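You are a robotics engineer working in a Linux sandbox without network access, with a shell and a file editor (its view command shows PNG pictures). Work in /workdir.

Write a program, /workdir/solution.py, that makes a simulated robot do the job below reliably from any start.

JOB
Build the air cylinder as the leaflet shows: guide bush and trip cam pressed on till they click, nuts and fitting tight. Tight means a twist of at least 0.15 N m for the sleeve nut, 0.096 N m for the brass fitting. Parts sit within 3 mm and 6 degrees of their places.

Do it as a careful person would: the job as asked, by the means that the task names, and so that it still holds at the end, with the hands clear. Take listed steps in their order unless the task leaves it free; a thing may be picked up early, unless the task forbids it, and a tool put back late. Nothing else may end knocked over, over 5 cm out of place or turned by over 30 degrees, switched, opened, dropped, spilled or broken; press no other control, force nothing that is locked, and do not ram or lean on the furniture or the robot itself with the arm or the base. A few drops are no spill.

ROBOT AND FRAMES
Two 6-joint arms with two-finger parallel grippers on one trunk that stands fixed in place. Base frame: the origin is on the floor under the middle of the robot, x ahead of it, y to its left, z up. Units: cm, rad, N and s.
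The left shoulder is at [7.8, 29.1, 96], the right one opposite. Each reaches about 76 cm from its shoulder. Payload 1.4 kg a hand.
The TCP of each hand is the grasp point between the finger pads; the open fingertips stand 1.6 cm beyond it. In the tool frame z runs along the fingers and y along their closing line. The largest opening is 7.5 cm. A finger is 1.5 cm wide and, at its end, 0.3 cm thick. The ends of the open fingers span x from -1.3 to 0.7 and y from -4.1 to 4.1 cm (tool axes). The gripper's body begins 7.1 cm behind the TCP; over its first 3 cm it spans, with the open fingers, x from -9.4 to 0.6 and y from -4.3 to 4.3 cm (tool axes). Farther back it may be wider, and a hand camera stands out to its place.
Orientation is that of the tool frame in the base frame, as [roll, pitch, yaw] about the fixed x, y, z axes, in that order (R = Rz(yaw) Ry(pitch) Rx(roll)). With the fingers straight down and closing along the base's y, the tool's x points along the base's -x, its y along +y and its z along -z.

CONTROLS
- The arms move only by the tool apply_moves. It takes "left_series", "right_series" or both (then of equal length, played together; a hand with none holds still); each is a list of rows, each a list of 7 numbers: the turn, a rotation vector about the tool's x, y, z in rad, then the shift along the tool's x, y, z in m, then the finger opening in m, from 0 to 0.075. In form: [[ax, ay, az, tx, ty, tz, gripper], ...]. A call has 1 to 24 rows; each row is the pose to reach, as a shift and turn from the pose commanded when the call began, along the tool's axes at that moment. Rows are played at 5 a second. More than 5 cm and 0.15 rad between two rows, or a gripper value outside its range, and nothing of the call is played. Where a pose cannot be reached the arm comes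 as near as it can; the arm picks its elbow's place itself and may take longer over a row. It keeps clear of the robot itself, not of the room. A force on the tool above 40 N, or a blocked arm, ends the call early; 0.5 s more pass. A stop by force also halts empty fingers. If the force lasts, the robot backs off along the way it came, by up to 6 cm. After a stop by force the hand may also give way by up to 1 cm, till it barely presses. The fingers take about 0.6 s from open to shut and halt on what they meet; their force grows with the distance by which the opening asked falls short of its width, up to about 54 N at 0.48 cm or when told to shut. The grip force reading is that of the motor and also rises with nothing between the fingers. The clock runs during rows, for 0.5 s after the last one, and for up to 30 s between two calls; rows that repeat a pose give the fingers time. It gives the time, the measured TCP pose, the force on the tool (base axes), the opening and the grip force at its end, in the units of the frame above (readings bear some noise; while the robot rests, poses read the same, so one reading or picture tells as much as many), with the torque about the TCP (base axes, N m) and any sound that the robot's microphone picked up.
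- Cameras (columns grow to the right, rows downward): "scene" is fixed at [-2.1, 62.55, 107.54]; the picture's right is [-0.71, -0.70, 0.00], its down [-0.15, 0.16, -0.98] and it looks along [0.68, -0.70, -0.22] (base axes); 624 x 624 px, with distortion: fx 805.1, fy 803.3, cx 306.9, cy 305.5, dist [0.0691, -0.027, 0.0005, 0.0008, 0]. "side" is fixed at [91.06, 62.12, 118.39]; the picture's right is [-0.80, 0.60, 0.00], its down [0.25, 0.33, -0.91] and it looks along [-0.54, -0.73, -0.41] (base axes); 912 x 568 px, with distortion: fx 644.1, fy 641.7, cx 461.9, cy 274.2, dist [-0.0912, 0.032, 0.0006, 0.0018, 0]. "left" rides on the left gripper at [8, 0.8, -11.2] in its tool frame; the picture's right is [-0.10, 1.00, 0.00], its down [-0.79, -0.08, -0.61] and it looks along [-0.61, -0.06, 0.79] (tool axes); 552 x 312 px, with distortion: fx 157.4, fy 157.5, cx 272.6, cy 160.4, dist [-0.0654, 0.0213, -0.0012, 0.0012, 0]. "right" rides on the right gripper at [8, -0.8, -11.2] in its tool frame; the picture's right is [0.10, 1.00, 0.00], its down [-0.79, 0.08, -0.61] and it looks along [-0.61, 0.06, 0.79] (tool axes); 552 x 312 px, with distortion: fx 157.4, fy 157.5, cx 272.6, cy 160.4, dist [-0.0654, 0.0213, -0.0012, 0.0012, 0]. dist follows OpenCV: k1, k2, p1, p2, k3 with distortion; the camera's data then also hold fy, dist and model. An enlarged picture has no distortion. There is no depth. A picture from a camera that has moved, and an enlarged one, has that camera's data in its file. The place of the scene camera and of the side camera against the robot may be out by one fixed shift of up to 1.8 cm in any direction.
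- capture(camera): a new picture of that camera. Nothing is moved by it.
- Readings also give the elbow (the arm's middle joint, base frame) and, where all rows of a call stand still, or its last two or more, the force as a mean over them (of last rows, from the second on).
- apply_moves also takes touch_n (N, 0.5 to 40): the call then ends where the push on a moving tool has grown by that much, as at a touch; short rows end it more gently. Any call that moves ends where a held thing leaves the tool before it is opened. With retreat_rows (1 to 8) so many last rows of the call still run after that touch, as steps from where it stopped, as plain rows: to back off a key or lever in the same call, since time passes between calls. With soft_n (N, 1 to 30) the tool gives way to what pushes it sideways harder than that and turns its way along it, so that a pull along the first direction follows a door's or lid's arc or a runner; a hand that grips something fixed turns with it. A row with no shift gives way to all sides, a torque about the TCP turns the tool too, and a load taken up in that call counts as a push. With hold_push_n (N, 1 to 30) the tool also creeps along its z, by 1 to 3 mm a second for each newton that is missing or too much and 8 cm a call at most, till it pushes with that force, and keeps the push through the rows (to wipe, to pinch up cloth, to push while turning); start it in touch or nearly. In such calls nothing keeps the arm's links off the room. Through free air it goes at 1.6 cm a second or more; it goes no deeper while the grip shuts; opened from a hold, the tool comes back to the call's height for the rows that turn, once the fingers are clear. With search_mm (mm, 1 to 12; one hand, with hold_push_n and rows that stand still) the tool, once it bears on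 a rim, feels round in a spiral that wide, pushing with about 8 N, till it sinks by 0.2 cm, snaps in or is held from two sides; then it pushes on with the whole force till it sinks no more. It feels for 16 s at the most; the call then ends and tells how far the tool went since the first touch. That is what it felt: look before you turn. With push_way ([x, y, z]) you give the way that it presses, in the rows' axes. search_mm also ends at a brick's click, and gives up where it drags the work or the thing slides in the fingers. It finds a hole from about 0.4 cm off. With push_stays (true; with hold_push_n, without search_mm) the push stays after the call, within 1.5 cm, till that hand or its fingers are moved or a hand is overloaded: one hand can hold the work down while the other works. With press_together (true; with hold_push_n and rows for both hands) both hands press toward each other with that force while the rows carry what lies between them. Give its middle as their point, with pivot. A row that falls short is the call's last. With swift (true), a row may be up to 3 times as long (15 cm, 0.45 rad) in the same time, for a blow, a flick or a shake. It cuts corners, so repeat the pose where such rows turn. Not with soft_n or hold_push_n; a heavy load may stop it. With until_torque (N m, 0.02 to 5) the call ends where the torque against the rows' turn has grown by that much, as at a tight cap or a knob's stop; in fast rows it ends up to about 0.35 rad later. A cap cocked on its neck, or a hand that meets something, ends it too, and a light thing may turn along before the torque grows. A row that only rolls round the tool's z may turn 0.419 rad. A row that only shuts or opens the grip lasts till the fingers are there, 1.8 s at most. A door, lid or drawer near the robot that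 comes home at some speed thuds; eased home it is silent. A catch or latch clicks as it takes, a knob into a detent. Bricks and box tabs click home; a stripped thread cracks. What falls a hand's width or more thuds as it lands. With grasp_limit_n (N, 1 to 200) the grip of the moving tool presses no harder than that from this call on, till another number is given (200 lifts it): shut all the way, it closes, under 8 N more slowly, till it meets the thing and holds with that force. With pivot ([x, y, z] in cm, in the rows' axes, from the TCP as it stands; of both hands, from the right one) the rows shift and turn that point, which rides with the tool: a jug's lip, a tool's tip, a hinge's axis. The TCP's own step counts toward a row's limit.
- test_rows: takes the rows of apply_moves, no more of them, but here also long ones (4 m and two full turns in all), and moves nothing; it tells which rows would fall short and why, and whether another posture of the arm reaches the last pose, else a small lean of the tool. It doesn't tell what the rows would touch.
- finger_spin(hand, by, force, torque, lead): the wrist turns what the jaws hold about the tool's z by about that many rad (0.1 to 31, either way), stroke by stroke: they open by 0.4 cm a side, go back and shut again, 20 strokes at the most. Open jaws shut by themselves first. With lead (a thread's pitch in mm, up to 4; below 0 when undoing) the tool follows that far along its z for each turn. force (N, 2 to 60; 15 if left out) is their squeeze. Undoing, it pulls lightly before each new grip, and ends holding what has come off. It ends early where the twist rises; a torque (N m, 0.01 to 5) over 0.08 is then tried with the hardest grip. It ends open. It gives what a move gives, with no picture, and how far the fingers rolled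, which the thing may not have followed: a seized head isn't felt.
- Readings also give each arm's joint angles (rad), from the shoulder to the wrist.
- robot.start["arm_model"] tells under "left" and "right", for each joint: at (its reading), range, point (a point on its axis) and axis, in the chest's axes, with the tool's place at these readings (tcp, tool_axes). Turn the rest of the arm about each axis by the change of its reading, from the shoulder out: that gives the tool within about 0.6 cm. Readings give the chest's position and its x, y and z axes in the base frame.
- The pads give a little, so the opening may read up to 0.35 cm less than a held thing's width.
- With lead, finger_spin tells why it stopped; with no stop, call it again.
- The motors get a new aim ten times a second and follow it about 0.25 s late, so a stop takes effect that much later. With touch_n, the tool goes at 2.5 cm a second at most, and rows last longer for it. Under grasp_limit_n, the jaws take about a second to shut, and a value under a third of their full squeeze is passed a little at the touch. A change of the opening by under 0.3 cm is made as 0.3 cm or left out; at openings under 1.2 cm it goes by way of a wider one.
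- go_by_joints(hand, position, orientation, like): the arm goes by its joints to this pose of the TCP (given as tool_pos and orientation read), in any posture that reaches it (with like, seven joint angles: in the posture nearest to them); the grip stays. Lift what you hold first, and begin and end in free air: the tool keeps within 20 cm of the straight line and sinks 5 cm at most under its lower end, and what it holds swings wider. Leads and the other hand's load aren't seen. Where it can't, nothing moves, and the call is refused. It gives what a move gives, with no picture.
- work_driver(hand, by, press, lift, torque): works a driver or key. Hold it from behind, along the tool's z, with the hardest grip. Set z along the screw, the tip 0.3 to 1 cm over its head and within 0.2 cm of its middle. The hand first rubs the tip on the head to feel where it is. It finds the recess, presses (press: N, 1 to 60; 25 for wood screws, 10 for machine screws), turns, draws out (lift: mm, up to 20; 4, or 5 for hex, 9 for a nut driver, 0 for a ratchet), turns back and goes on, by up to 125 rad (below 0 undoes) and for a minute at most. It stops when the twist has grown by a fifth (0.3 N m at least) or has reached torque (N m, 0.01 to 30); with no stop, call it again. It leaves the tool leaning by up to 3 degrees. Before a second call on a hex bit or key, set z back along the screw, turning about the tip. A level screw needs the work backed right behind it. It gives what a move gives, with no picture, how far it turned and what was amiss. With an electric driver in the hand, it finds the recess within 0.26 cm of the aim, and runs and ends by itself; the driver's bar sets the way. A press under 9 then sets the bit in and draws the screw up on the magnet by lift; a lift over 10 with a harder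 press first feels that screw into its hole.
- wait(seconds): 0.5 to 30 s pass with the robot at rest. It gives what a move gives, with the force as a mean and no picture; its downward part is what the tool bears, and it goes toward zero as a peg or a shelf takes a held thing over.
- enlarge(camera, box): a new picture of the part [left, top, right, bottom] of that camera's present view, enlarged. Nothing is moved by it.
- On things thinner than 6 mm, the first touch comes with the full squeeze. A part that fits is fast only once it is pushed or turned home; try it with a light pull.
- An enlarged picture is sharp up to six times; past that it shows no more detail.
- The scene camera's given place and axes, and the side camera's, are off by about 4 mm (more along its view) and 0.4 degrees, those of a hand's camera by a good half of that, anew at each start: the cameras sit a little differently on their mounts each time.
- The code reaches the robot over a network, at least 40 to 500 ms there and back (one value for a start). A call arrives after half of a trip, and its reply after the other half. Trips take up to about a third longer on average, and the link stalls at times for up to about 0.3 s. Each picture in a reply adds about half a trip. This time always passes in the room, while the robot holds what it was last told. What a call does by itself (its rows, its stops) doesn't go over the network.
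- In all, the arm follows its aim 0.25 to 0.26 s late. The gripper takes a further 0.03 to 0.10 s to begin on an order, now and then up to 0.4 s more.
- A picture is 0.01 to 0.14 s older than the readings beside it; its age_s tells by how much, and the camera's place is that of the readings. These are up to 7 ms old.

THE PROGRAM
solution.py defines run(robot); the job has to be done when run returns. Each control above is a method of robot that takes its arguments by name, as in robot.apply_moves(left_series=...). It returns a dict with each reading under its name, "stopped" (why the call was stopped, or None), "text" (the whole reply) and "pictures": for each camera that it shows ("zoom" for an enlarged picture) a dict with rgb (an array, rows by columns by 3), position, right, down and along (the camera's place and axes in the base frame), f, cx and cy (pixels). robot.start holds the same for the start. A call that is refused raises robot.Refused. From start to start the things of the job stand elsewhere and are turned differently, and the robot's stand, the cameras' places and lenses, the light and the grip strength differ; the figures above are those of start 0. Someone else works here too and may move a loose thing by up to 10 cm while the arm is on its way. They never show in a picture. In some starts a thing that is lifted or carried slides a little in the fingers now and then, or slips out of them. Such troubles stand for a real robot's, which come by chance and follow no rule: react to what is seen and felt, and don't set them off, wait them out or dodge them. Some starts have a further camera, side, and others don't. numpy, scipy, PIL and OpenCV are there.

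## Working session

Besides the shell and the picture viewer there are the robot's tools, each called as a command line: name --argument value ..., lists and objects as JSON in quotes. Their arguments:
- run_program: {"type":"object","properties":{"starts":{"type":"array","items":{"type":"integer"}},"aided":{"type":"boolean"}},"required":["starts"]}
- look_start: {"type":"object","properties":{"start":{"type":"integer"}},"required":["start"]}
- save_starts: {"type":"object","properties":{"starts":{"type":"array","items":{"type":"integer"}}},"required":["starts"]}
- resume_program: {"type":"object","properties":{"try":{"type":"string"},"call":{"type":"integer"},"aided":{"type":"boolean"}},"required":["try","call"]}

Start 0 reads:
time_s: 0.0
left_tool_pos: [29.4, 15.78, 97.49]
left_orientation: [-3.138, -0.002, 3.139]
left_wrist_force: [0.6, -0.6, 0.1]
left_torque: [-0.02, -0.01, 0.0]
left_grip_width: 7.49
left_gripper_force: 0.1
left_joint angles: [0.471, 0.154, 0.0, 1.681, 1.307, 1.567, 0.469]
left_elbow: [11.39, 27.29, 122.1]
right_tool_pos: [26.74, -45.15, 99.52]
right_orientation: [-3.131, 0.002, 3.138]
right_wrist_force: [0.2, -0.3, -0.1]
right_torque: [0.02, 0.02, 0.02]
right_grip_width: 7.49
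right_gripper_force: 0.1
right_joint angles: [-0.539, 0.075, 0.0, 1.686, 1.374, 1.578, -0.536]
right_elbow: [9.41, -31.98, 122.31]
chest position: [-0.0, 0.01, 96.01]
chest axes: [[1.0, 0.0004, 0.0], [-0.0004, 1.0, 0.0], [0.0, 0.0, 1.0]]
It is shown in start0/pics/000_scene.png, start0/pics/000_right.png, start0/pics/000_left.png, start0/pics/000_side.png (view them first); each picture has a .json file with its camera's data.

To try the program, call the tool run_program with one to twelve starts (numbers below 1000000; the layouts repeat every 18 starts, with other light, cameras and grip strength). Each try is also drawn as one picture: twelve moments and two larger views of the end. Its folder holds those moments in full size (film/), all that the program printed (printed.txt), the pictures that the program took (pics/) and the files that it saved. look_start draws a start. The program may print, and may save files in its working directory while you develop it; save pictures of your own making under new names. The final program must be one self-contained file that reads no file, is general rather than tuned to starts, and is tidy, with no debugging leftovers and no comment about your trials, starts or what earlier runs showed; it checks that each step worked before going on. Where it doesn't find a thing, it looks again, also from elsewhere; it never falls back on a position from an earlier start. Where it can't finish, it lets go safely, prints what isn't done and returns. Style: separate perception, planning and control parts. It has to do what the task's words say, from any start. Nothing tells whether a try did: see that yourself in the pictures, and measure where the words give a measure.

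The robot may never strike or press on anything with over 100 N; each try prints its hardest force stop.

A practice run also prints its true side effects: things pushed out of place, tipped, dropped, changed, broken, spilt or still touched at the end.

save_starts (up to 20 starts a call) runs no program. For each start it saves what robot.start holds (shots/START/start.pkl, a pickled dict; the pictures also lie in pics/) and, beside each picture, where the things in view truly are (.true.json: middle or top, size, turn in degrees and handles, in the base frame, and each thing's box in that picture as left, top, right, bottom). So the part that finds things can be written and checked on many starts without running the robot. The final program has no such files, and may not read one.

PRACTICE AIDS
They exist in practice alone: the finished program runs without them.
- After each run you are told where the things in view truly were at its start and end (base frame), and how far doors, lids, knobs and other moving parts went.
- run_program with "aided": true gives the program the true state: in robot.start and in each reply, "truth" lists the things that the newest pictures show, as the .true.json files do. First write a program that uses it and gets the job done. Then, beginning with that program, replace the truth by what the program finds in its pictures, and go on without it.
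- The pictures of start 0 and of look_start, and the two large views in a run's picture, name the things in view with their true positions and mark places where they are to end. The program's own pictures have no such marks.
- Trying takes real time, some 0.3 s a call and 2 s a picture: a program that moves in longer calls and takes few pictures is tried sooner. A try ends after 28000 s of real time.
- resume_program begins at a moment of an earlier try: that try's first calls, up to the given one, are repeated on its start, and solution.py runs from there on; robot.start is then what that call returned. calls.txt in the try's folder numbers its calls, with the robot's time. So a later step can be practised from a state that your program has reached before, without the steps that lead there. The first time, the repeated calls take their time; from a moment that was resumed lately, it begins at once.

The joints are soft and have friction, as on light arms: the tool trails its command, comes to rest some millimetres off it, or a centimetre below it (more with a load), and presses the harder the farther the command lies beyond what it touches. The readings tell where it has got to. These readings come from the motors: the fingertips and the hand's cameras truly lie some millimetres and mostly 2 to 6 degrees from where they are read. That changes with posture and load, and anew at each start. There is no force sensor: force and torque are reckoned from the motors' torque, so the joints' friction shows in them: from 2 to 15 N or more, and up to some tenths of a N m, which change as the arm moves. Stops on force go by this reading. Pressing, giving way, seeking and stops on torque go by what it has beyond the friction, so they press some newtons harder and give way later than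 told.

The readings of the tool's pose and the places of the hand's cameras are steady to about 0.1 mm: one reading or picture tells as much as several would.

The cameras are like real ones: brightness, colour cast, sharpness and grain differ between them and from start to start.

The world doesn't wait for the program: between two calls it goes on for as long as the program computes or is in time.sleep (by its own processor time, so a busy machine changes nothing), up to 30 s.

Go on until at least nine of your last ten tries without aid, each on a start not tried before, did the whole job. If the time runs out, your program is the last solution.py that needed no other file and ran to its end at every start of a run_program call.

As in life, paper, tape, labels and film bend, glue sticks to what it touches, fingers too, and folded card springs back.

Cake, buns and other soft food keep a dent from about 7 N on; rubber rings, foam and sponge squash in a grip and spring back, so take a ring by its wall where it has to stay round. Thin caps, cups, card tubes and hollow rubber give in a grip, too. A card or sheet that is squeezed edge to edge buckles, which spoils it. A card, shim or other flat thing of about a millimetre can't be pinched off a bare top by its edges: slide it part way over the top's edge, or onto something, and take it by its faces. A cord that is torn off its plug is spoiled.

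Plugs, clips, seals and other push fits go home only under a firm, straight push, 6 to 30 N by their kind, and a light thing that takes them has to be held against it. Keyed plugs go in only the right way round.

```bash
cd /workdir && ls -laR . | head -50 && nproc && free -g && python3 -c "import cv2, scipy, numpy; print(cv2.__version__, scipy.__version__, numpy.__version__)"; for f in start0/pics/*.json; do echo $f; cat $f; echo; done
```

```text
.:
total 16
drwxr-xr-x  4 agent agent 4096 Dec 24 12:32 .
drwxr-xr-x 22 root  root  4096 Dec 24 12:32 ..
drwxr-xr-x  2 agent agent 4096 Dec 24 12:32 pics
drwxr-xr-x  3 agent agent 4096 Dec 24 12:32 start0

./pics:
total 8
drwxr-xr-x 2 agent agent 4096 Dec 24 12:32 .
drwxr-xr-x 4 agent agent 4096 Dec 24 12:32 ..

./start0:
total 12
drwxr-xr-x 3 agent agent 4096 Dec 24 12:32 .
drwxr-xr-x 4 agent agent 4096 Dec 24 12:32 ..
drwxr-xr-x 2 agent agent 4096 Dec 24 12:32 pics

./start0/pics:
total 1916
drwxr-xr-x 2 agent agent   4096 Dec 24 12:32 .
drwxr-xr-x 3 agent agent   4096 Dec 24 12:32 ..
-rw-r--r-- 1 agent agent    275 Jan  1  1970 000_left.json
-rw-r--r-- 1 agent agent 256672 Jan  1  1970 000_left.png
-rw-r--r-- 1 agent agent    276 Jan  1  1970 000_right.json
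-rw-r--r-- 1 agent agent 241094 Jan  1  1970 000_right.png
-rw-r--r-- 1 agent agent    271 Jan  1  1970 000_scene.json
-rw-r--r-- 1 agent agent 635804 Jan  1  1970 000_scene.png
-rw-r--r-- 1 agent agent    272 Jan  1  1970 000_side.json
-rw-r--r-- 1 agent agent 794902 Jan  1  1970 000_side.png
2
               total        used        free      shared  buff/cache   available
Mem:               3           0           3           0           0           3
Swap:              0           0           0
4.12.0 1.16.1 2.3.5
start0/pics/000_left.json
{"position": [21.56, 16.57, 108.62], "right": [0.099, 0.9951, -0.0039], "down": [0.7879, -0.076, 0.6111], "along": [0.6078, -0.0636, -0.7916], "f": 157.4, "cx": 272.6, "cy": 160.4, "fy": 157.5, "dist": [-0.0654, 0.0213, -0.0012, 0.0012, 0], "model": "radial", "age_s": 0.019}
start0/pics/000_right.json
{"position": [18.74, -45.76, 110.69], "right": [-0.0945, 0.9955, -0.0104], "down": [0.7862, 0.081, 0.6125], "along": [0.6107, 0.0498, -0.7904], "f": 157.4, "cx": 272.6, "cy": 160.4, "fy": 157.5, "dist": [-0.0654, 0.0213, -0.0012, 0.0012, 0], "model": "radial", "age_s": 0.034}
start0/pics/000_scene.json
{"position": [-2.1, 62.55, 107.54], "right": [-0.7137, -0.7004, 0.0], "down": [-0.1527, 0.1556, -0.976], "along": [0.6836, -0.6965, -0.218], "f": 805.1, "cx": 306.9, "cy": 305.5, "fy": 803.3, "dist": [0.0691, -0.027, 0.0005, 0.0008, 0], "model": "radial", "age_s": 0.048}
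start0/pics/000_side.json
{"position": [91.06, 62.12, 118.39], "right": [-0.802, 0.5974, 0.0], "down": [0.2464, 0.3308, -0.9109], "along": [-0.5442, -0.7306, -0.4125], "f": 644.1, "cx": 461.9, "cy": 274.2, "fy": 641.7, "dist": [-0.0912, 0.032, 0.0006, 0.0018, 0], "model": "radial", "age_s": 0.035}
```

View /workdir/start0/pics/000_scene.png

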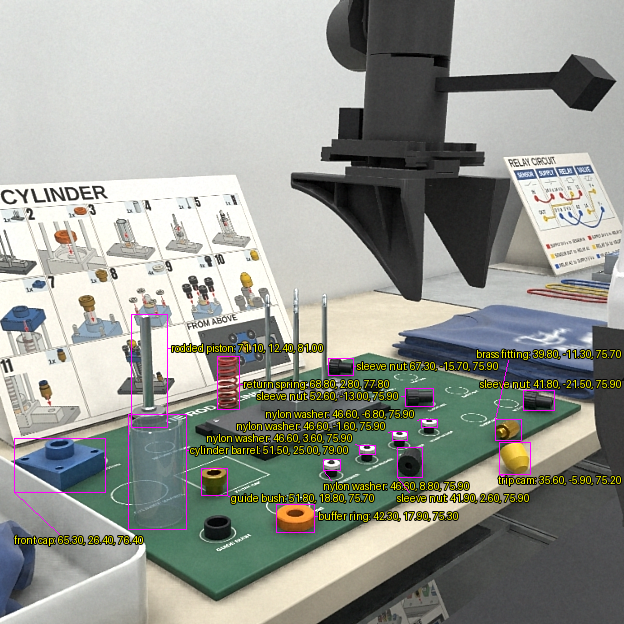

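View /workdir/start0/pics/000_side.png

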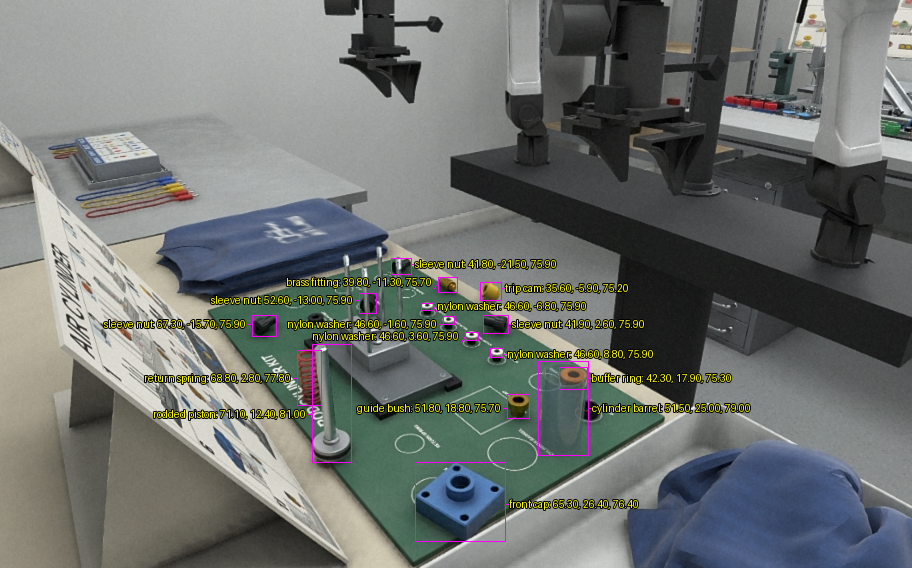

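View /workdir/start0/pics/000_left.png

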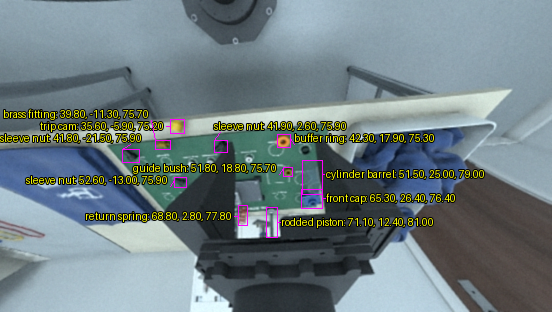

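View /workdir/start0/pics/000_right.png

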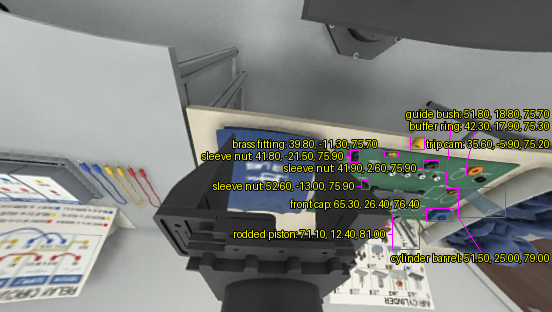

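```bash
cd /workdir && cat > solution.py <<'EOF'
import numpy as np, pickle
from PIL import Image
def run(robot):
    s = robot.start
    for k,v in s.items():
        if k!='pictures': print(k, v)
    print(dir(robot))
    boxes=[[0,170,140,310],[120,170,260,310],[0,260,140,400],[120,260,290,430],[0,330,140,470],[0,160,300,460]]
    for i,b in enumerate(boxes):
        r=robot.enlarge(camera='scene',box=b)
        p=r['pictures']['zoom']
        print({k:v for k,v in p.items() if k!='rgb'}, p['rgb'].shape)
        Image.fromarray(p['rgb']).save(f'z{i}.png')
    print(r['text'])
    for i,b in enumerate([[290,230,470,420],[400,440,530,560],[380,240,530,380],[480,340,620,470]]):
        r=robot.enlarge(camera='side',box=b)
        p=r['pictures']['zoom']
        print({k:v for k,v in p.items() if k!='rgb'}, p['rgb'].shape)
        Image.fromarray(p['rgb']).save(f's{i}.png')
EOF
```

```text
(no output)
```

run_program --starts '[0]' --aided true

```text
start 0: the program ran to its end; ended at 9 s after 10 calls; force stops 0; side effects: none; picture: runs/001_start0/film.png
truly, at the start (base frame, cm): buffer ring middle [42.3, 17.9, 75.3], turned -109.0 degrees; cylinder barrel middle [51.5, 25.0, 79.0], turned -35.0 degrees; rodded piston middle [71.1, 12.4, 81.0], turned -96.0 degrees; return spring middle [68.8, 2.8, 77.8], turned -57.0 degrees; front cap middle [65.3, 26.4, 76.4], turned 15.0 degrees; nylon washer middle [46.6, 8.8, 75.9], turned -90.0 degrees; nylon washer middle [46.6, 3.6, 75.9], turned -90.0 degrees; nylon washer middle [46.6, -1.6, 75.9], turned -90.0 degrees; nylon washer middle [46.6, -6.8, 75.9], turned -90.0 degrees; guide bush middle [51.8, 18.8, 75.7], turned 175.0 degrees; sleeve nut middle [52.6, -13.0, 75.9], turned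 -133.0 degrees; sleeve nut middle [41.9, 2.6, 75.9], turned -62.0 degrees; sleeve nut middle [67.3, -15.7, 75.9], turned -155.0 degrees; sleeve nut middle [41.8, -21.5, 75.9], turned -164.0 degrees; trip cam middle [35.6, -5.9, 75.2], turned 131.0 degrees; brass fitting middle [39.8, -11.3, 75.7], turned -85.0 degrees
truly, at the end (base frame, cm): buffer ring middle [42.3, 17.9, 75.3], turned -109.0 degrees; cylinder barrel middle [51.5, 25.0, 79.0], turned -35.0 degrees; rodded piston middle [71.1, 12.4, 81.0], turned -96.0 degrees; return spring middle [68.8, 2.8, 77.8], turned -57.0 degrees; front cap middle [65.3, 26.4, 76.4], turned 15.0 degrees; nylon washer middle [46.6, 8.8, 75.9], turned -90.0 degrees; nylon washer middle [46.6, 3.6, 75.9], turned -90.0 degrees; nylon washer middle [46.6, -1.6, 75.9], turned -90.0 degrees; nylon washer middle [46.6, -6.8, 75.9], turned -90.0 degrees; guide bush middle [51.8, 18.8, 75.7], turned 175.0 degrees; sleeve nut middle [52.6, -13.0, 75.9], turned -133.0 degrees; sleeve nut middle [41.9, 2.6, 75.9], turned -62.0 degrees; sleeve nut middle [67.3, -15.7, 75.9], turned -155.0 degrees; sleeve nut middle [41.8, -21.5, 75.9], turned -164.0 degrees; trip cam middle [35.6, -5.9, 75.2], turned 131.0 degrees; brass fitting middle [39.8, -11.3, 75.7], turned -85.0 degrees
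54]), 'right': array([-0.7137, -0.7004,  0.    ]), 'down': array([-0.1527,  0.1556, -0.976 ]), 'along': array([ 0.6836, -0.6965, -0.218 ]), 'f': 3596.3, 'cx': 1362.8, 'cy': 603.9, 'age_s': 0.043} (624, 624, 3)
{'position': array([ -2.1 ,  62.55, 107.54]), 'right': array([-0.7137, -0.7004,  0.    ]), 'down': array([-0.1527,  0.1556, -0.976 ]), 'along': array([ 0.6836, -0.6965, -0.218 ]), 'f': 3587.9, 'cx': 831.4, 'cy': 604.0, 'age_s': 0.02} (624, 624, 3)
{'position': array([ -2.1 ,  62.55, 107.54]), 'right': array([-0.7137, -0.7004,  0.    ]), 'down': array([-0.1527,  0.1556, -0.976 ]), 'along': array([ 0.6836, -0.6965, -0.218 ]), 'f': 3592.1, 'cx': 1361.8, 'cy': 203.1, 'age_s': 0.019} (624, 624, 3)
{'position': array([ -2.1 ,  62.55, 107.54]), 'right': array([-0.7137, -0.7004,  0.    ]), 'down': array([-0.1527,  0.1556, -0.976 ]), 'along': array([ 0.6836, -0.6965, -0.218 ]), 'f': 2951.9, 'cx': 684.4, 'cy': 167.1, 'age_s': 0.036} (624, 624, 3)
{'position': array([ -2.1 ,  62.55, 107.54]), 'right': array([-0.7137, -0.7004,  0.    ]), 'down': array([-0.1527,  0.1556, -0.976 ]), 'along': array([ 0.6836, -0.6965, -0.218 ]), 'f': 3598.3, 'cx': 1362.9, 'cy': -108.7, 'age_s': 0.019} (624, 624, 3)
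{'position': array([ -2.1 ,  62.55, 107.54]), 'right': array([-0.7137, -0.7004,  0.    ]), 'down': array([-0.1527,  0.1556, -0.976 ]), 'along': array([ 0.6836, -0.6965, -0.218 ]), 'f': 1674.9, 'cx': 635.7, 'cy': 302.7, 'age_s': 0.026} (624, 624, 3)
2.08 times; it has an f, cx and cy of its own
{'position': array([ 91.06,  62.12, 118.39]), 'right': array([-0.802 ,  0.5974,  0.    ]), 'down': array([ 0.2464,  0.3308, -0.9109]), 'along': array([-0.5442, -0.7306, -0.4125]), 'f': 1909.9, 'cx': 702.0, 'cy': 132.6, 'age_s': 0.028} (572, 912, 3)
{'position': array([ 91.06,  62.12, 118.39]), 'right': array([-0.802 ,  0.5974,  0.    ]), 'down': array([ 0.2464,  0.3308, -0.9109]), 'along': array([-0.5442, -0.7306, -0.4125]), 'f': 2952.4, 'cx': 442.8, 'cy': -767.2, 'age_s': 0.038} (572, 912, 3)
{'position': array([ 91.06,  62.12, 118.39]), 'right': array([-0.802 ,  0.5974,  0.    ]), 'down': array([ 0.2464,  0.3308, -0.9109]), 'along': array([-0.5442, -0.7306, -0.4125]), 'f': 2611.6, 'cx': 484.4, 'cy': 139.4, 'age_s': 0.023} (572, 912, 3)
{'position': array([ 91.06,  62.12, 118.39]), 'right': array([-0.802 ,  0.5974,  0.    ]), 'down': array([ 0.2464,  0.3308, -0.9109]), 'along': array([-0.5442, -0.7306, -0.4125]), 'f': 2772.5, 'cx': 72.8, 'cy': -284.8, 'age_s': 0.016} (572, 912, 3)
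```

save_starts --starts '[0,1,2,3,4,5,6,7,8,9,10,11,12,13,14,15,16,17]'

```text
shots/0: start.pkl, pics/000_scene.true.json, pics/000_right.true.json, pics/000_left.true.json, pics/000_side.true.json
shots/1: start.pkl, pics/000_scene.true.json, pics/000_right.true.json, pics/000_left.true.json, pics/000_side.true.json
shots/2: start.pkl, pics/000_scene.true.json, pics/000_right.true.json, pics/000_left.true.json, pics/000_side.true.json
shots/3: start.pkl, pics/000_scene.true.json, pics/000_right.true.json, pics/000_left.true.json, pics/000_side.true.json
shots/4: start.pkl, pics/000_scene.true.json, pics/000_right.true.json, pics/000_left.true.json, pics/000_side.true.json
shots/5: start.pkl, pics/000_scene.true.json, pics/000_right.true.json, pics/000_left.true.json, pics/000_side.true.json
shots/6: start.pkl, pics/000_scene.true.json, pics/000_right.true.json, pics/000_left.true.json, pics/000_side.true.json
shots/7: start.pkl, pics/000_scene.true.json, pics/000_right.true.json, pics/000_left.true.json, pics/000_side.true.json
shots/8: start.pkl, pics/000_scene.true.json, pics/000_right.true.json, pics/000_left.true.json, pics/000_side.true.json
shots/9: start.pkl, pics/000_scene.true.json, pics/000_right.true.json, pics/000_left.true.json, pics/000_side.true.json
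shots/10: start.pkl, pics/000_scene.true.json, pics/000_right.true.json, pics/000_left.true.json, pics/000_side.true.json
shots/11: start.pkl, pics/000_scene.true.json, pics/000_right.true.json, pics/000_left.true.json, pics/000_side.true.json
shots/12: start.pkl, pics/000_scene.true.json, pics/000_right.true.json, pics/000_left.true.json, pics/000_side.true.json
shots/13: start.pkl, pics/000_scene.true.json, pics/000_right.true.json, pics/000_left.true.json, pics/000_side.true.json
shots/14: start.pkl, pics/000_scene.true.json, pics/000_right.true.json, pics/000_left.true.json, pics/000_side.true.json
shots/15: start.pkl, pics/000_scene.true.json, pics/000_right.true.json, pics/000_left.true.json, pics/000_side.true.json
shots/16: start.pkl, pics/000_scene.true.json, pics/000_right.true.json, pics/000_left.true.json, pics/000_side.true.json
shots/17: start.pkl, pics/000_scene.true.json, pics/000_right.true.json, pics/000_left.true.json, pics/000_side.true.json
```

```bash
cd /workdir && ls -R runs/001_start0 | head -60; cat runs/001_start0/printed.txt | head -60; cat runs/001_start0/calls.txt; cat shots/0/pics/000_scene.true.json
```

```text
runs/001_start0:
calls.txt
film
film.png
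pics
printed.txt
s0.png
s1.png
s2.png
s3.png
solution.py
z0.png
z1.png
z2.png
z3.png
z4.png
z5.png

runs/001_start0/film:
00_0s.png
01_0s.png
02_0s.png
03_5s.png
04_5s.png
05_5s.png
06_5s.png
07_5s.png
08_5s.png
09_9s.png
10_9s.png
11_9s.png

runs/001_start0/pics:
000_left.json
000_left.png
000_right.json
000_right.png
000_scene.json
000_scene.png
000_side.json
000_side.png
001_zoom.json
001_zoom.png
002_zoom.json
002_zoom.png
003_zoom.json
003_zoom.png
004_zoom.json
004_zoom.png
005_zoom.json
005_zoom.png
006_zoom.json
006_zoom.png
007_zoom.json
007_zoom.png
009_zoom.json
009_zoom.png
010_zoom.json
010_zoom.png
011_zoom.json
stopped None
text time_s: 0.0
left_tool_pos: [29.4, 15.78, 97.49]
left_orientation: [-3.138, -0.002, 3.139]
left_wrist_force: [0.6, -0.6, 0.1]
left_torque: [-0.02, -0.01, 0.0]
left_grip_width: 7.49
left_gripper_force: 0.1
left_joint angles: [0.471, 0.154, 0.0, 1.681, 1.307, 1.567, 0.469]
left_elbow: [11.39, 27.29, 122.1]
right_tool_pos: [26.74, -45.15, 99.52]
right_orientation: [-3.131, 0.002, 3.138]
right_wrist_force: [0.2, -0.3, -0.1]
right_torque: [0.02, 0.02, 0.02]
right_grip_width: 7.49
right_gripper_force: 0.1
right_joint angles: [-0.539, 0.075, 0.0, 1.686, 1.374, 1.578, -0.536]
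right_elbow: [9.41, -31.98, 122.31]
chest position: [-0.0, 0.01, 96.01]
chest axes: [[1.0, 0.0004, 0.0], [-0.0004, 1.0, 0.0], [0.0, 0.0, 1.0]]
time_s 0.0
left_tool_pos [29.4, 15.78, 97.49]
left_orientation [-3.138, -0.002, 3.139]
left_wrist_force [0.6, -0.6, 0.1]
left_torque [-0.02, -0.01, 0.0]
left_grip_width 7.49
left_gripper_force 0.1
left_joint angles [0.471, 0.154, 0.0, 1.681, 1.307, 1.567, 0.469]
left_elbow [11.39, 27.29, 122.1]
right_tool_pos [26.74, -45.15, 99.52]
right_orientation [-3.131, 0.002, 3.138]
right_wrist_force [0.2, -0.3, -0.1]
right_torque [0.02, 0.02, 0.02]
right_grip_width 7.49
right_gripper_force 0.1
right_joint angles [-0.539, 0.075, 0.0, 1.686, 1.374, 1.578, -0.536]
right_elbow [9.41, -31.98, 122.31]
chest position [-0.0, 0.01, 96.01]
chest axes [[1.0, 0.0004, 0.0], [-0.0004, 1.0, 0.0], [0.0, 0.0, 1.0]]
truth [{'name': 'buffer ring', 'centre': [42.3, 17.9, 75.3], 'size': [3.2, 3.2, 1.0], 'yaw': -109.0, 'tilt': 0, 'foot_top_z': [74.8, 75.8]}, {'name': 'cylinder barrel', 'centre': [51.5, 25.0, 79.0], 'size': [4.4, 4.4, 8.4], 'yaw': -35.0, 'tilt': 0, 'foot_top_z': [74.8, 83.2]}, {'name': 'rodded piston', 'centre': [71.1, 12.4, 81.0], 'size': [3.7, 3.7, 12.4], 'yaw': -96.0, 'tilt': 0, 'foot_top_z': [74.8, 87.2]}, {'name': 'return spring', 'centre': [68.8, 2.8, 77.8], 'size': [2.4, 2.4, 5.9], 'yaw': -57.0, 'tilt': 0, 'foot_top_z': [74.8, 80.7]}, {'name': 'front cap', 'centre': [65.3, 26.4, 76.4], 'size': [5.8, 5.8, 3.2], 'yaw': 15.0, 'tilt': 0, 'foot_top_z': [74.8, 78.0]}, {'name': 'nylon washer', 'centre': [46.6, 8.8, 75.9], 'size': [1.6, 1.6, 0.4], 'yaw': -90.0, 'tilt': 0, 'foot_top_z': [75.7, 76.1]}, {'name': 'nylon washer', 'centre': [46.6, 3.6, 75.9], 'size': [1.6, 1.6, 0.4], 'yaw': -90.0, 'tilt': 0, 'foot_top_z': [75.7, 76.1]}, {'name': 'nylon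 washer', 'centre': [46.6, -1.6, 75.9], 'size': [1.6, 1.6, 0.4], 'yaw': -90.0, 'tilt': 0, 'foot_top_z': [75.7, 76.1]}, {'name': 'nylon washer', 'centre': [46.6, -6.8, 75.9], 'size': [1.6, 1.6, 0.4], 'yaw': -90.0, 'tilt': 0, 'foot_top_z': [75.7, 76.1]}, {'name': 'guide bush', 'centre': [51.8, 18.8, 75.7], 'size': [2.3, 2.3, 1.9], 'yaw': 175.0, 'tilt': 0, 'foot_top_z': [74.8, 76.7]}, {'name': 'sleeve nut', 'centre': [52.6, -13.0, 75.9], 'size': [2.2, 2.2, 3.0], 'yaw': -133.0, 'tilt': 90, 'foot_top_z': [74.8, 77.0]}, {'name': 'sleeve nut', 'centre': [41.9, 2.6, 75.9], 'size': [2.2, 2.2, 3.0], 'yaw': -62.0, 'tilt': 90, 'foot_top_z': [74.8, 77.0]}, {'name': 'sleeve nut', 'centre': [67.3, -15.7, 75.9], 'size': [2.2, 2.2, 3.0], 'yaw': -155.0, 'tilt': 90, 'foot_top_z': [74.8, 77.0]}, {'name': 'sleeve nut', 'centre': [41.8, -21.5, 75.9], 'size': [2.2, 2.2, 3.0], 'yaw': -164.0, 'tilt': 90, 'foot_top_z': [74.8, 77.0]}, {'name': 'trip cam', 'centre': [35.6, -5.9, 75.2], 'size': [2.4, 2.4, 2.4], 'yaw': 131.0, 'tilt': 123, 'foot_top_z': [73.4, 77.1]}, {'name': 'brass fitting', 'centre': [39.8, -11.3, 75.7], 'size': [1.8, 1.8, 3.3], 'yaw': -85.0, 'tilt': 90, 'foot_top_z': [74.8, 76.6]}]
arm_model {'left': {'at': [0.47141, 0.15324, 0.0, 1.68005, 1.30795, 1.56713, 0.46967], 'range': [[-2.58309, 3.01942], [-1.53589, 2.05949], [0.0, 0.0], [0.03491, 3.05433], [-1.53589, 1.53589], [0.03491, 3.10669], [-2.05949, 2.05949]], 'point': [[6.0, 30.0, -4.09], [7.78, 29.09, 0.0], [7.78, 29.09, 0.0], [11.37, 27.26, 26.09], [33.84, 15.81, 25.53], [37.36, 14.01, 18.13], [33.84, 15.79, 14.6]], 'axis': [[0.0, 0.0, -1.0], [0.4542, 0.8909, 0.0], [0.0, 0.0, 0.0], [0.4542, 0.8909, 0.0], [0.4542, 0.8909, 0.0], [0.8909, -0.4542, 0.0004], [0.0013, 0.0035, 1.0]], 'slides': [False, False, False, False, False, False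, False], 'tcp': [29.42, 15.76, 1.5], 'tool_axes': [[-1.0, 0.0018, 0.0013], [0.0018, 1.0, -0.0035], [-0.0013, -0.0035, -1.0]]}, 'right': {'at': [-0.53948, 0.07557, 0.0, 1.68634, 1.3727, 1.5783, -0.53599], 'range': [[-2.58309, 3.01942], [-1.53589, 2.05949], [0.0, 0.0], [0.03491, 3.05433], [-1.53589, 1.53589], [0.03491, 3.10669], [-2.05949, 2.05949]], 'point': [[6.0, -30.0, -4.09], [7.72, -31.03, 0.0], [7.72, -31.03, 0.0], [9.43, -32.05, 26.32], [31.04, -44.99, 27.56], [34.47, -47.05, 20.19], [31.09, -45.05, 16.63]], 'axis': [[0.0, 0.0, 1.0], [0.5136, 0.858, 0.0], [0.0, 0.0, 0.0], [0.5136, 0.858, 0.0], [0.5136, 0.858, 0.0], [-0.858, 0.5136, -0.007], [0.0022, -0.01, -0.9999]], 'slides': [False, False, False, False, False, False, False], 'tcp': [26.72, -45.17, 3.52], 'tool_axes': [[-1.0, 0.0034, -0.0022], [0.0034, 0.9999, -0.0099], [0.0022, -0.01, -0.9999]]}}
['Refused', '__class__', '__delattr__', '__dict__', '__dir__', '__doc__', '__eq__', '__firstlineno__', '__format__', '__ge__', '__getattr__', '__getattribute__', '__getstate__', '__gt__', '__hash__', '__init__', '__init_subclass__', '__le__', '__lt__', '__module__', '__ne__', '__new__', '__reduce__', '__reduce_ex__', '__repr__', '__setattr__', '__sizeof__', '__static_attributes__', '__str__', '__subclasshook__', '__weakref__', '_answer', '_n', 'start']
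{'position': array([ -2.1 ,  62.55, 107.54]), 'right': array([-0.7137, -0.7004,  0.    ]), 'down': array([-0.1527,  0.1556, -0.976 ]), 'along': array([ 0.6836, -0.6965, -0.218 ]), 'f': 3596.3, 'cx': 1362.8, 'cy': 603.9, 'age_s': 0.043} (624, 624, 3)
{'position': array([ -2.1 ,  62.55, 107.54]), 'right': array([-0.7137, -0.7004,  0.    ]), 'down': array([-0.1527,  0.1556, -0.976 ]), 'along': array([ 0.6836, -0.6965, -0.218 ]), 'f': 3587.9, 'cx': 831.4, 'cy': 604.0, 'age_s': 0.02} (624, 624, 3)
{'position': array([ -2.1 ,  62.55, 107.54]), 'right': array([-0.7137, -0.7004,  0.    ]), 'down': array([-0.1527,  0.1556, -0.976 ]), 'along': array([ 0.6836, -0.6965, -0.218 ]), 'f': 3592.1, 'cx': 1361.8, 'cy': 203.1, 'age_s': 0.019} (624, 624, 3)
{'position': array([ -2.1 ,  62.55, 107.54]), 'right': array([-0.7137, -0.7004,  0.    ]), 'down': array([-0.1527,  0.1556, -0.976 ]), 'along': array([ 0.6836, -0.6965, -0.218 ]), 'f': 2951.9, 'cx': 684.4, 'cy': 167.1, 'age_s': 0.036} (624, 624, 3)
{'position': array([ -2.1 ,  62.55, 107.54]), 'right': array([-0.7137, -0.7004,  0.    ]), 'down': array([-0.1527,  0.1556, -0.976 ]), 'along': array([ 0.6836, -0.6965, -0.218 ]), 'f': 3598.3, 'cx': 1362.9, 'cy': -108.7, 'age_s': 0.019} (624, 624, 3)
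{'position': array([ -2.1 ,  62.55, 107.54]), 'right': array([-0.7137, -0.7004,  0.    ]), 'down': array([-0.1527,  0.1556, -0.976 ]), 'along': array([ 0.6836, -0.6965, -0.218 ]), 'f': 1674.9, 'cx': 635.7, 'cy': 302.7, 'age_s': 0.026} (624, 624, 3)
2.08 times; it has an f, cx and cy of its own
{'position': array([ 91.06,  62.12, 118.39]), 'right': array([-0.802 ,  0.5974,  0.    ]), 'down': array([ 0.2464,  0.3308, -0.9109]), 'along': array([-0.5442, -0.7306, -0.4125]), 'f': 1909.9, 'cx': 702.0, 'cy': 132.6, 'age_s': 0.028} (572, 912, 3)
{'position': array([ 91.06,  62.12, 118.39]), 'right': array([-0.802 ,  0.5974,  0.    ]), 'down': array([ 0.2464,  0.3308, -0.9109]), 'along': array([-0.5442, -0.7306, -0.4125]), 'f': 2952.4, 'cx': 442.8, 'cy': -767.2, 'age_s': 0.038} (572, 912, 3)
{'position': array([ 91.06,  62.12, 118.39]), 'right': array([-0.802 ,  0.5974,  0.    ]), 'down': array([ 0.2464,  0.3308, -0.9109]), 'along': array([-0.5442, -0.7306, -0.4125]), 'f': 2611.6, 'cx': 484.4, 'cy': 139.4, 'age_s': 0.023} (572, 912, 3)
{'position': array([ 91.06,  62.12, 118.39]), 'right': array([-0.802 ,  0.5974,  0.    ]), 'down': array([ 0.2464,  0.3308, -0.9109]), 'along': array([-0.5442, -0.7306, -0.4125]), 'f': 2772.5, 'cx': 72.8, 'cy': -284.8, 'age_s': 0.016} (572, 912, 3)
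1 0.3 s enlarge
2 1.2 s enlarge
3 2.1 s enlarge
4 2.9 s enlarge
5 3.7 s enlarge
6 4.5 s enlarge
7 5.3 s enlarge
8 6.3 s enlarge
9 7.3 s enlarge
10 8.2 s enlarge
{"time_s": 0.0, "things": [{"name": "buffer ring", "centre": [42.3, 17.9, 75.3], "size": [3.2, 3.2, 1.0], "yaw": -109.0, "tilt": 0, "foot_top_z": [74.8, 75.8], "box": [276, 504, 314, 532]}, {"name": "cylinder barrel", "centre": [51.5, 25.0, 79.0], "size": [4.4, 4.4, 8.4], "yaw": -35.0, "tilt": 0, "foot_top_z": [74.8, 83.2], "box": [128, 414, 186, 529]}, {"name": "rodded piston", "centre": [71.1, 12.4, 81.0], "size": [3.7, 3.7, 12.4], "yaw": -96.0, "tilt": 0, "foot_top_z": [74.8, 87.2], "box": [131, 314, 167, 427]}, {"name": "return spring", "centre": [68.8, 2.8, 77.8], "size": [2.4, 2.4, 5.9], "yaw": -57.0, "tilt": 0, "foot_top_z": [74.8, 80.7], "box": [217, 356, 239, 409]}, {"name": "front cap", "centre": [65.3, 26.4, 76.4], "size": [5.8, 5.8, 3.2], "yaw": 15.0, "tilt": 0, "foot_top_z": [74.8, 78.0], "box": [14, 438, 105, 492]}, {"name": "nylon washer", "centre": [46.6, 8.8, 75.9], "size": [1.6, 1.6, 0.4], "yaw": -90.0, "tilt": 0, "foot_top_z": [75.7, 76.1], "box": [323, 459, 340, 470]}, {"name": "nylon washer", "centre": [46.6, 3.6, 75.9], "size": [1.6, 1.6, 0.4], "yaw": -90.0, "tilt": 0, "foot_top_z": [75.7, 76.1], "box": [359, 445, 375, 454]}, {"name": "nylon washer", "centre": [46.6, -1.6, 75.9], "size": [1.6, 1.6, 0.4], "yaw": -90.0, "tilt": 0, "foot_top_z": [75.7, 76.1], "box": [392, 431, 407, 440]}, {"name": "nylon washer", "centre": [46.6, -6.8, 75.9], "size": [1.6, 1.6, 0.4], "yaw": -90.0, "tilt": 0, "foot_top_z": [75.7, 76.1], "box": [421, 419, 437, 427]}, {"name": "guide bush", "centre": [51.8, 18.8, 75.7], "size": [2.3, 2.3, 1.9], "yaw": 175.0, "tilt": 0, "foot_top_z": [74.8, 76.7], "box": [201, 468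, 227, 495]}, {"name": "sleeve nut", "centre": [52.6, -13.0, 75.9], "size": [2.2, 2.2, 3.0], "yaw": -133.0, "tilt": 90, "foot_top_z": [74.8, 77.0], "box": [405, 388, 433, 406]}, {"name": "sleeve nut", "centre": [41.9, 2.6, 75.9], "size": [2.2, 2.2, 3.0], "yaw": -62.0, "tilt": 90, "foot_top_z": [74.8, 77.0], "box": [397, 447, 422, 477]}, {"name": "sleeve nut", "centre": [67.3, -15.7, 75.9], "size": [2.2, 2.2, 3.0], "yaw": -155.0, "tilt": 90, "foot_top_z": [74.8, 77.0], "box": [328, 358, 353, 375]}, {"name": "sleeve nut", "centre": [41.8, -21.5, 75.9], "size": [2.2, 2.2, 3.0], "yaw": -164.0, "tilt": 90, "foot_top_z": [74.8, 77.0], "box": [523, 390, 554, 410]}, {"name": "trip cam", "centre": [35.6, -5.9, 75.2], "size": [2.4, 2.4, 2.4], "yaw": 131.0, "tilt": 123, "foot_top_z": [73.4, 77.1], "box": [499, 442, 530, 474]}, {"name": "brass fitting", "centre": [39.8, -11.3, 75.7], "size": [1.8, 1.8, 3.3], "yaw": -85.0, "tilt": 90, "foot_top_z": [74.8, 76.6], "box": [495, 419, 521, 440]}]}
```

View /workdir/runs/001_start0/film.png

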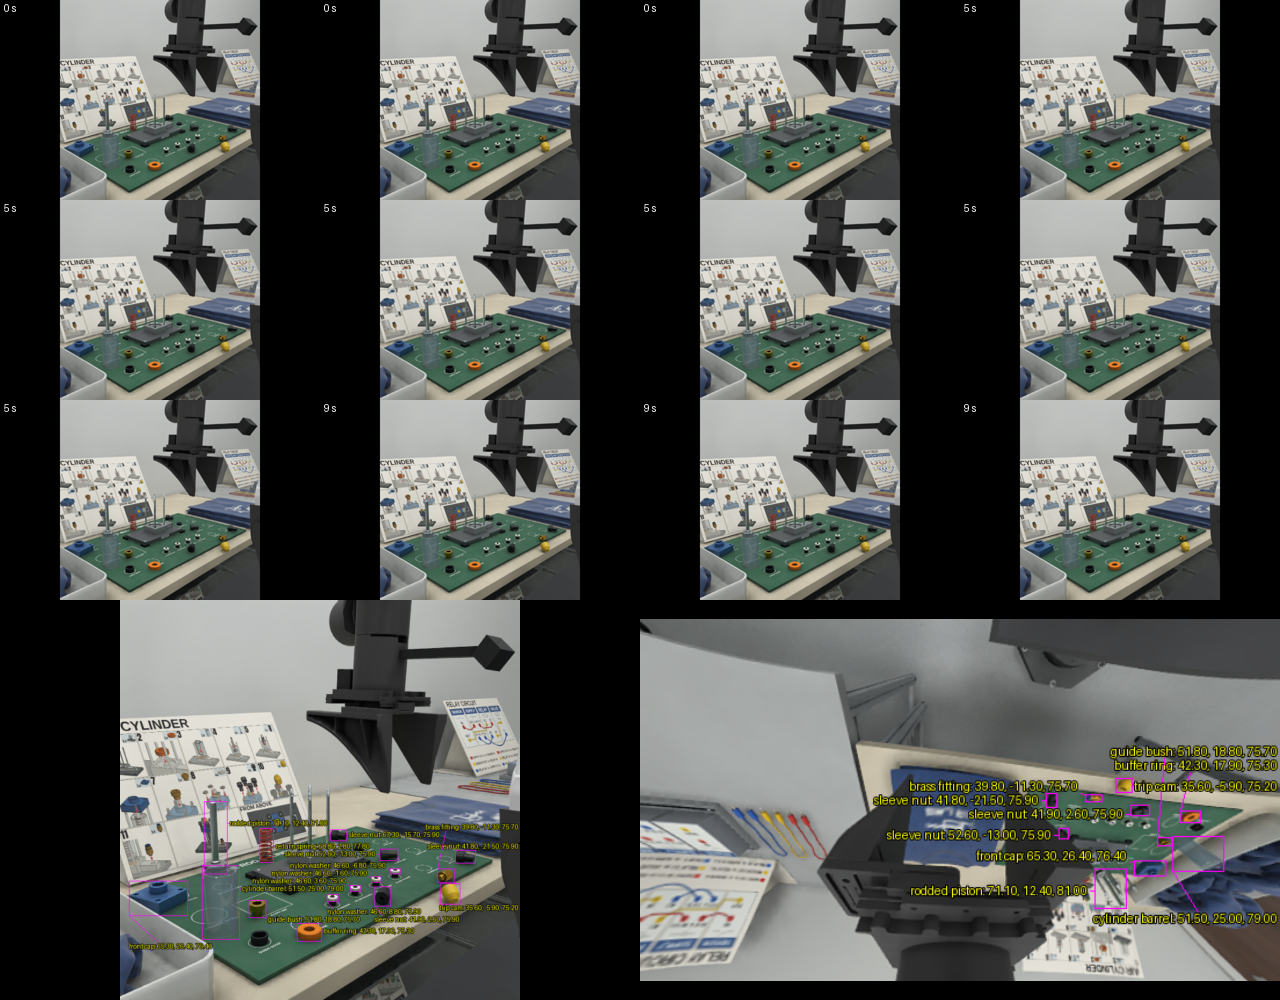

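```bash
cd /workdir/runs/001_start0 && python3 -c "
from PIL import Image
ims=[Image.open(f'z{i}.png') for i in range(6)]
W=Image.new('RGB',(624*3,624*2))
for i,j in enumerate([0,1,5,2,3,4]): W.paste(ims[j],((i%3)*624,(i//3)*624))
W.save('/tmp/a.png')
ims=[Image.open(f's{i}.png') for i in range(4)]
W=Image.new('RGB',(912*2,572*2))
for i in range(4): W.paste(ims[i],((i%2)*912,(i//2)*572))
W.save('/tmp/b.png')
"
```

```text
(no output)
```

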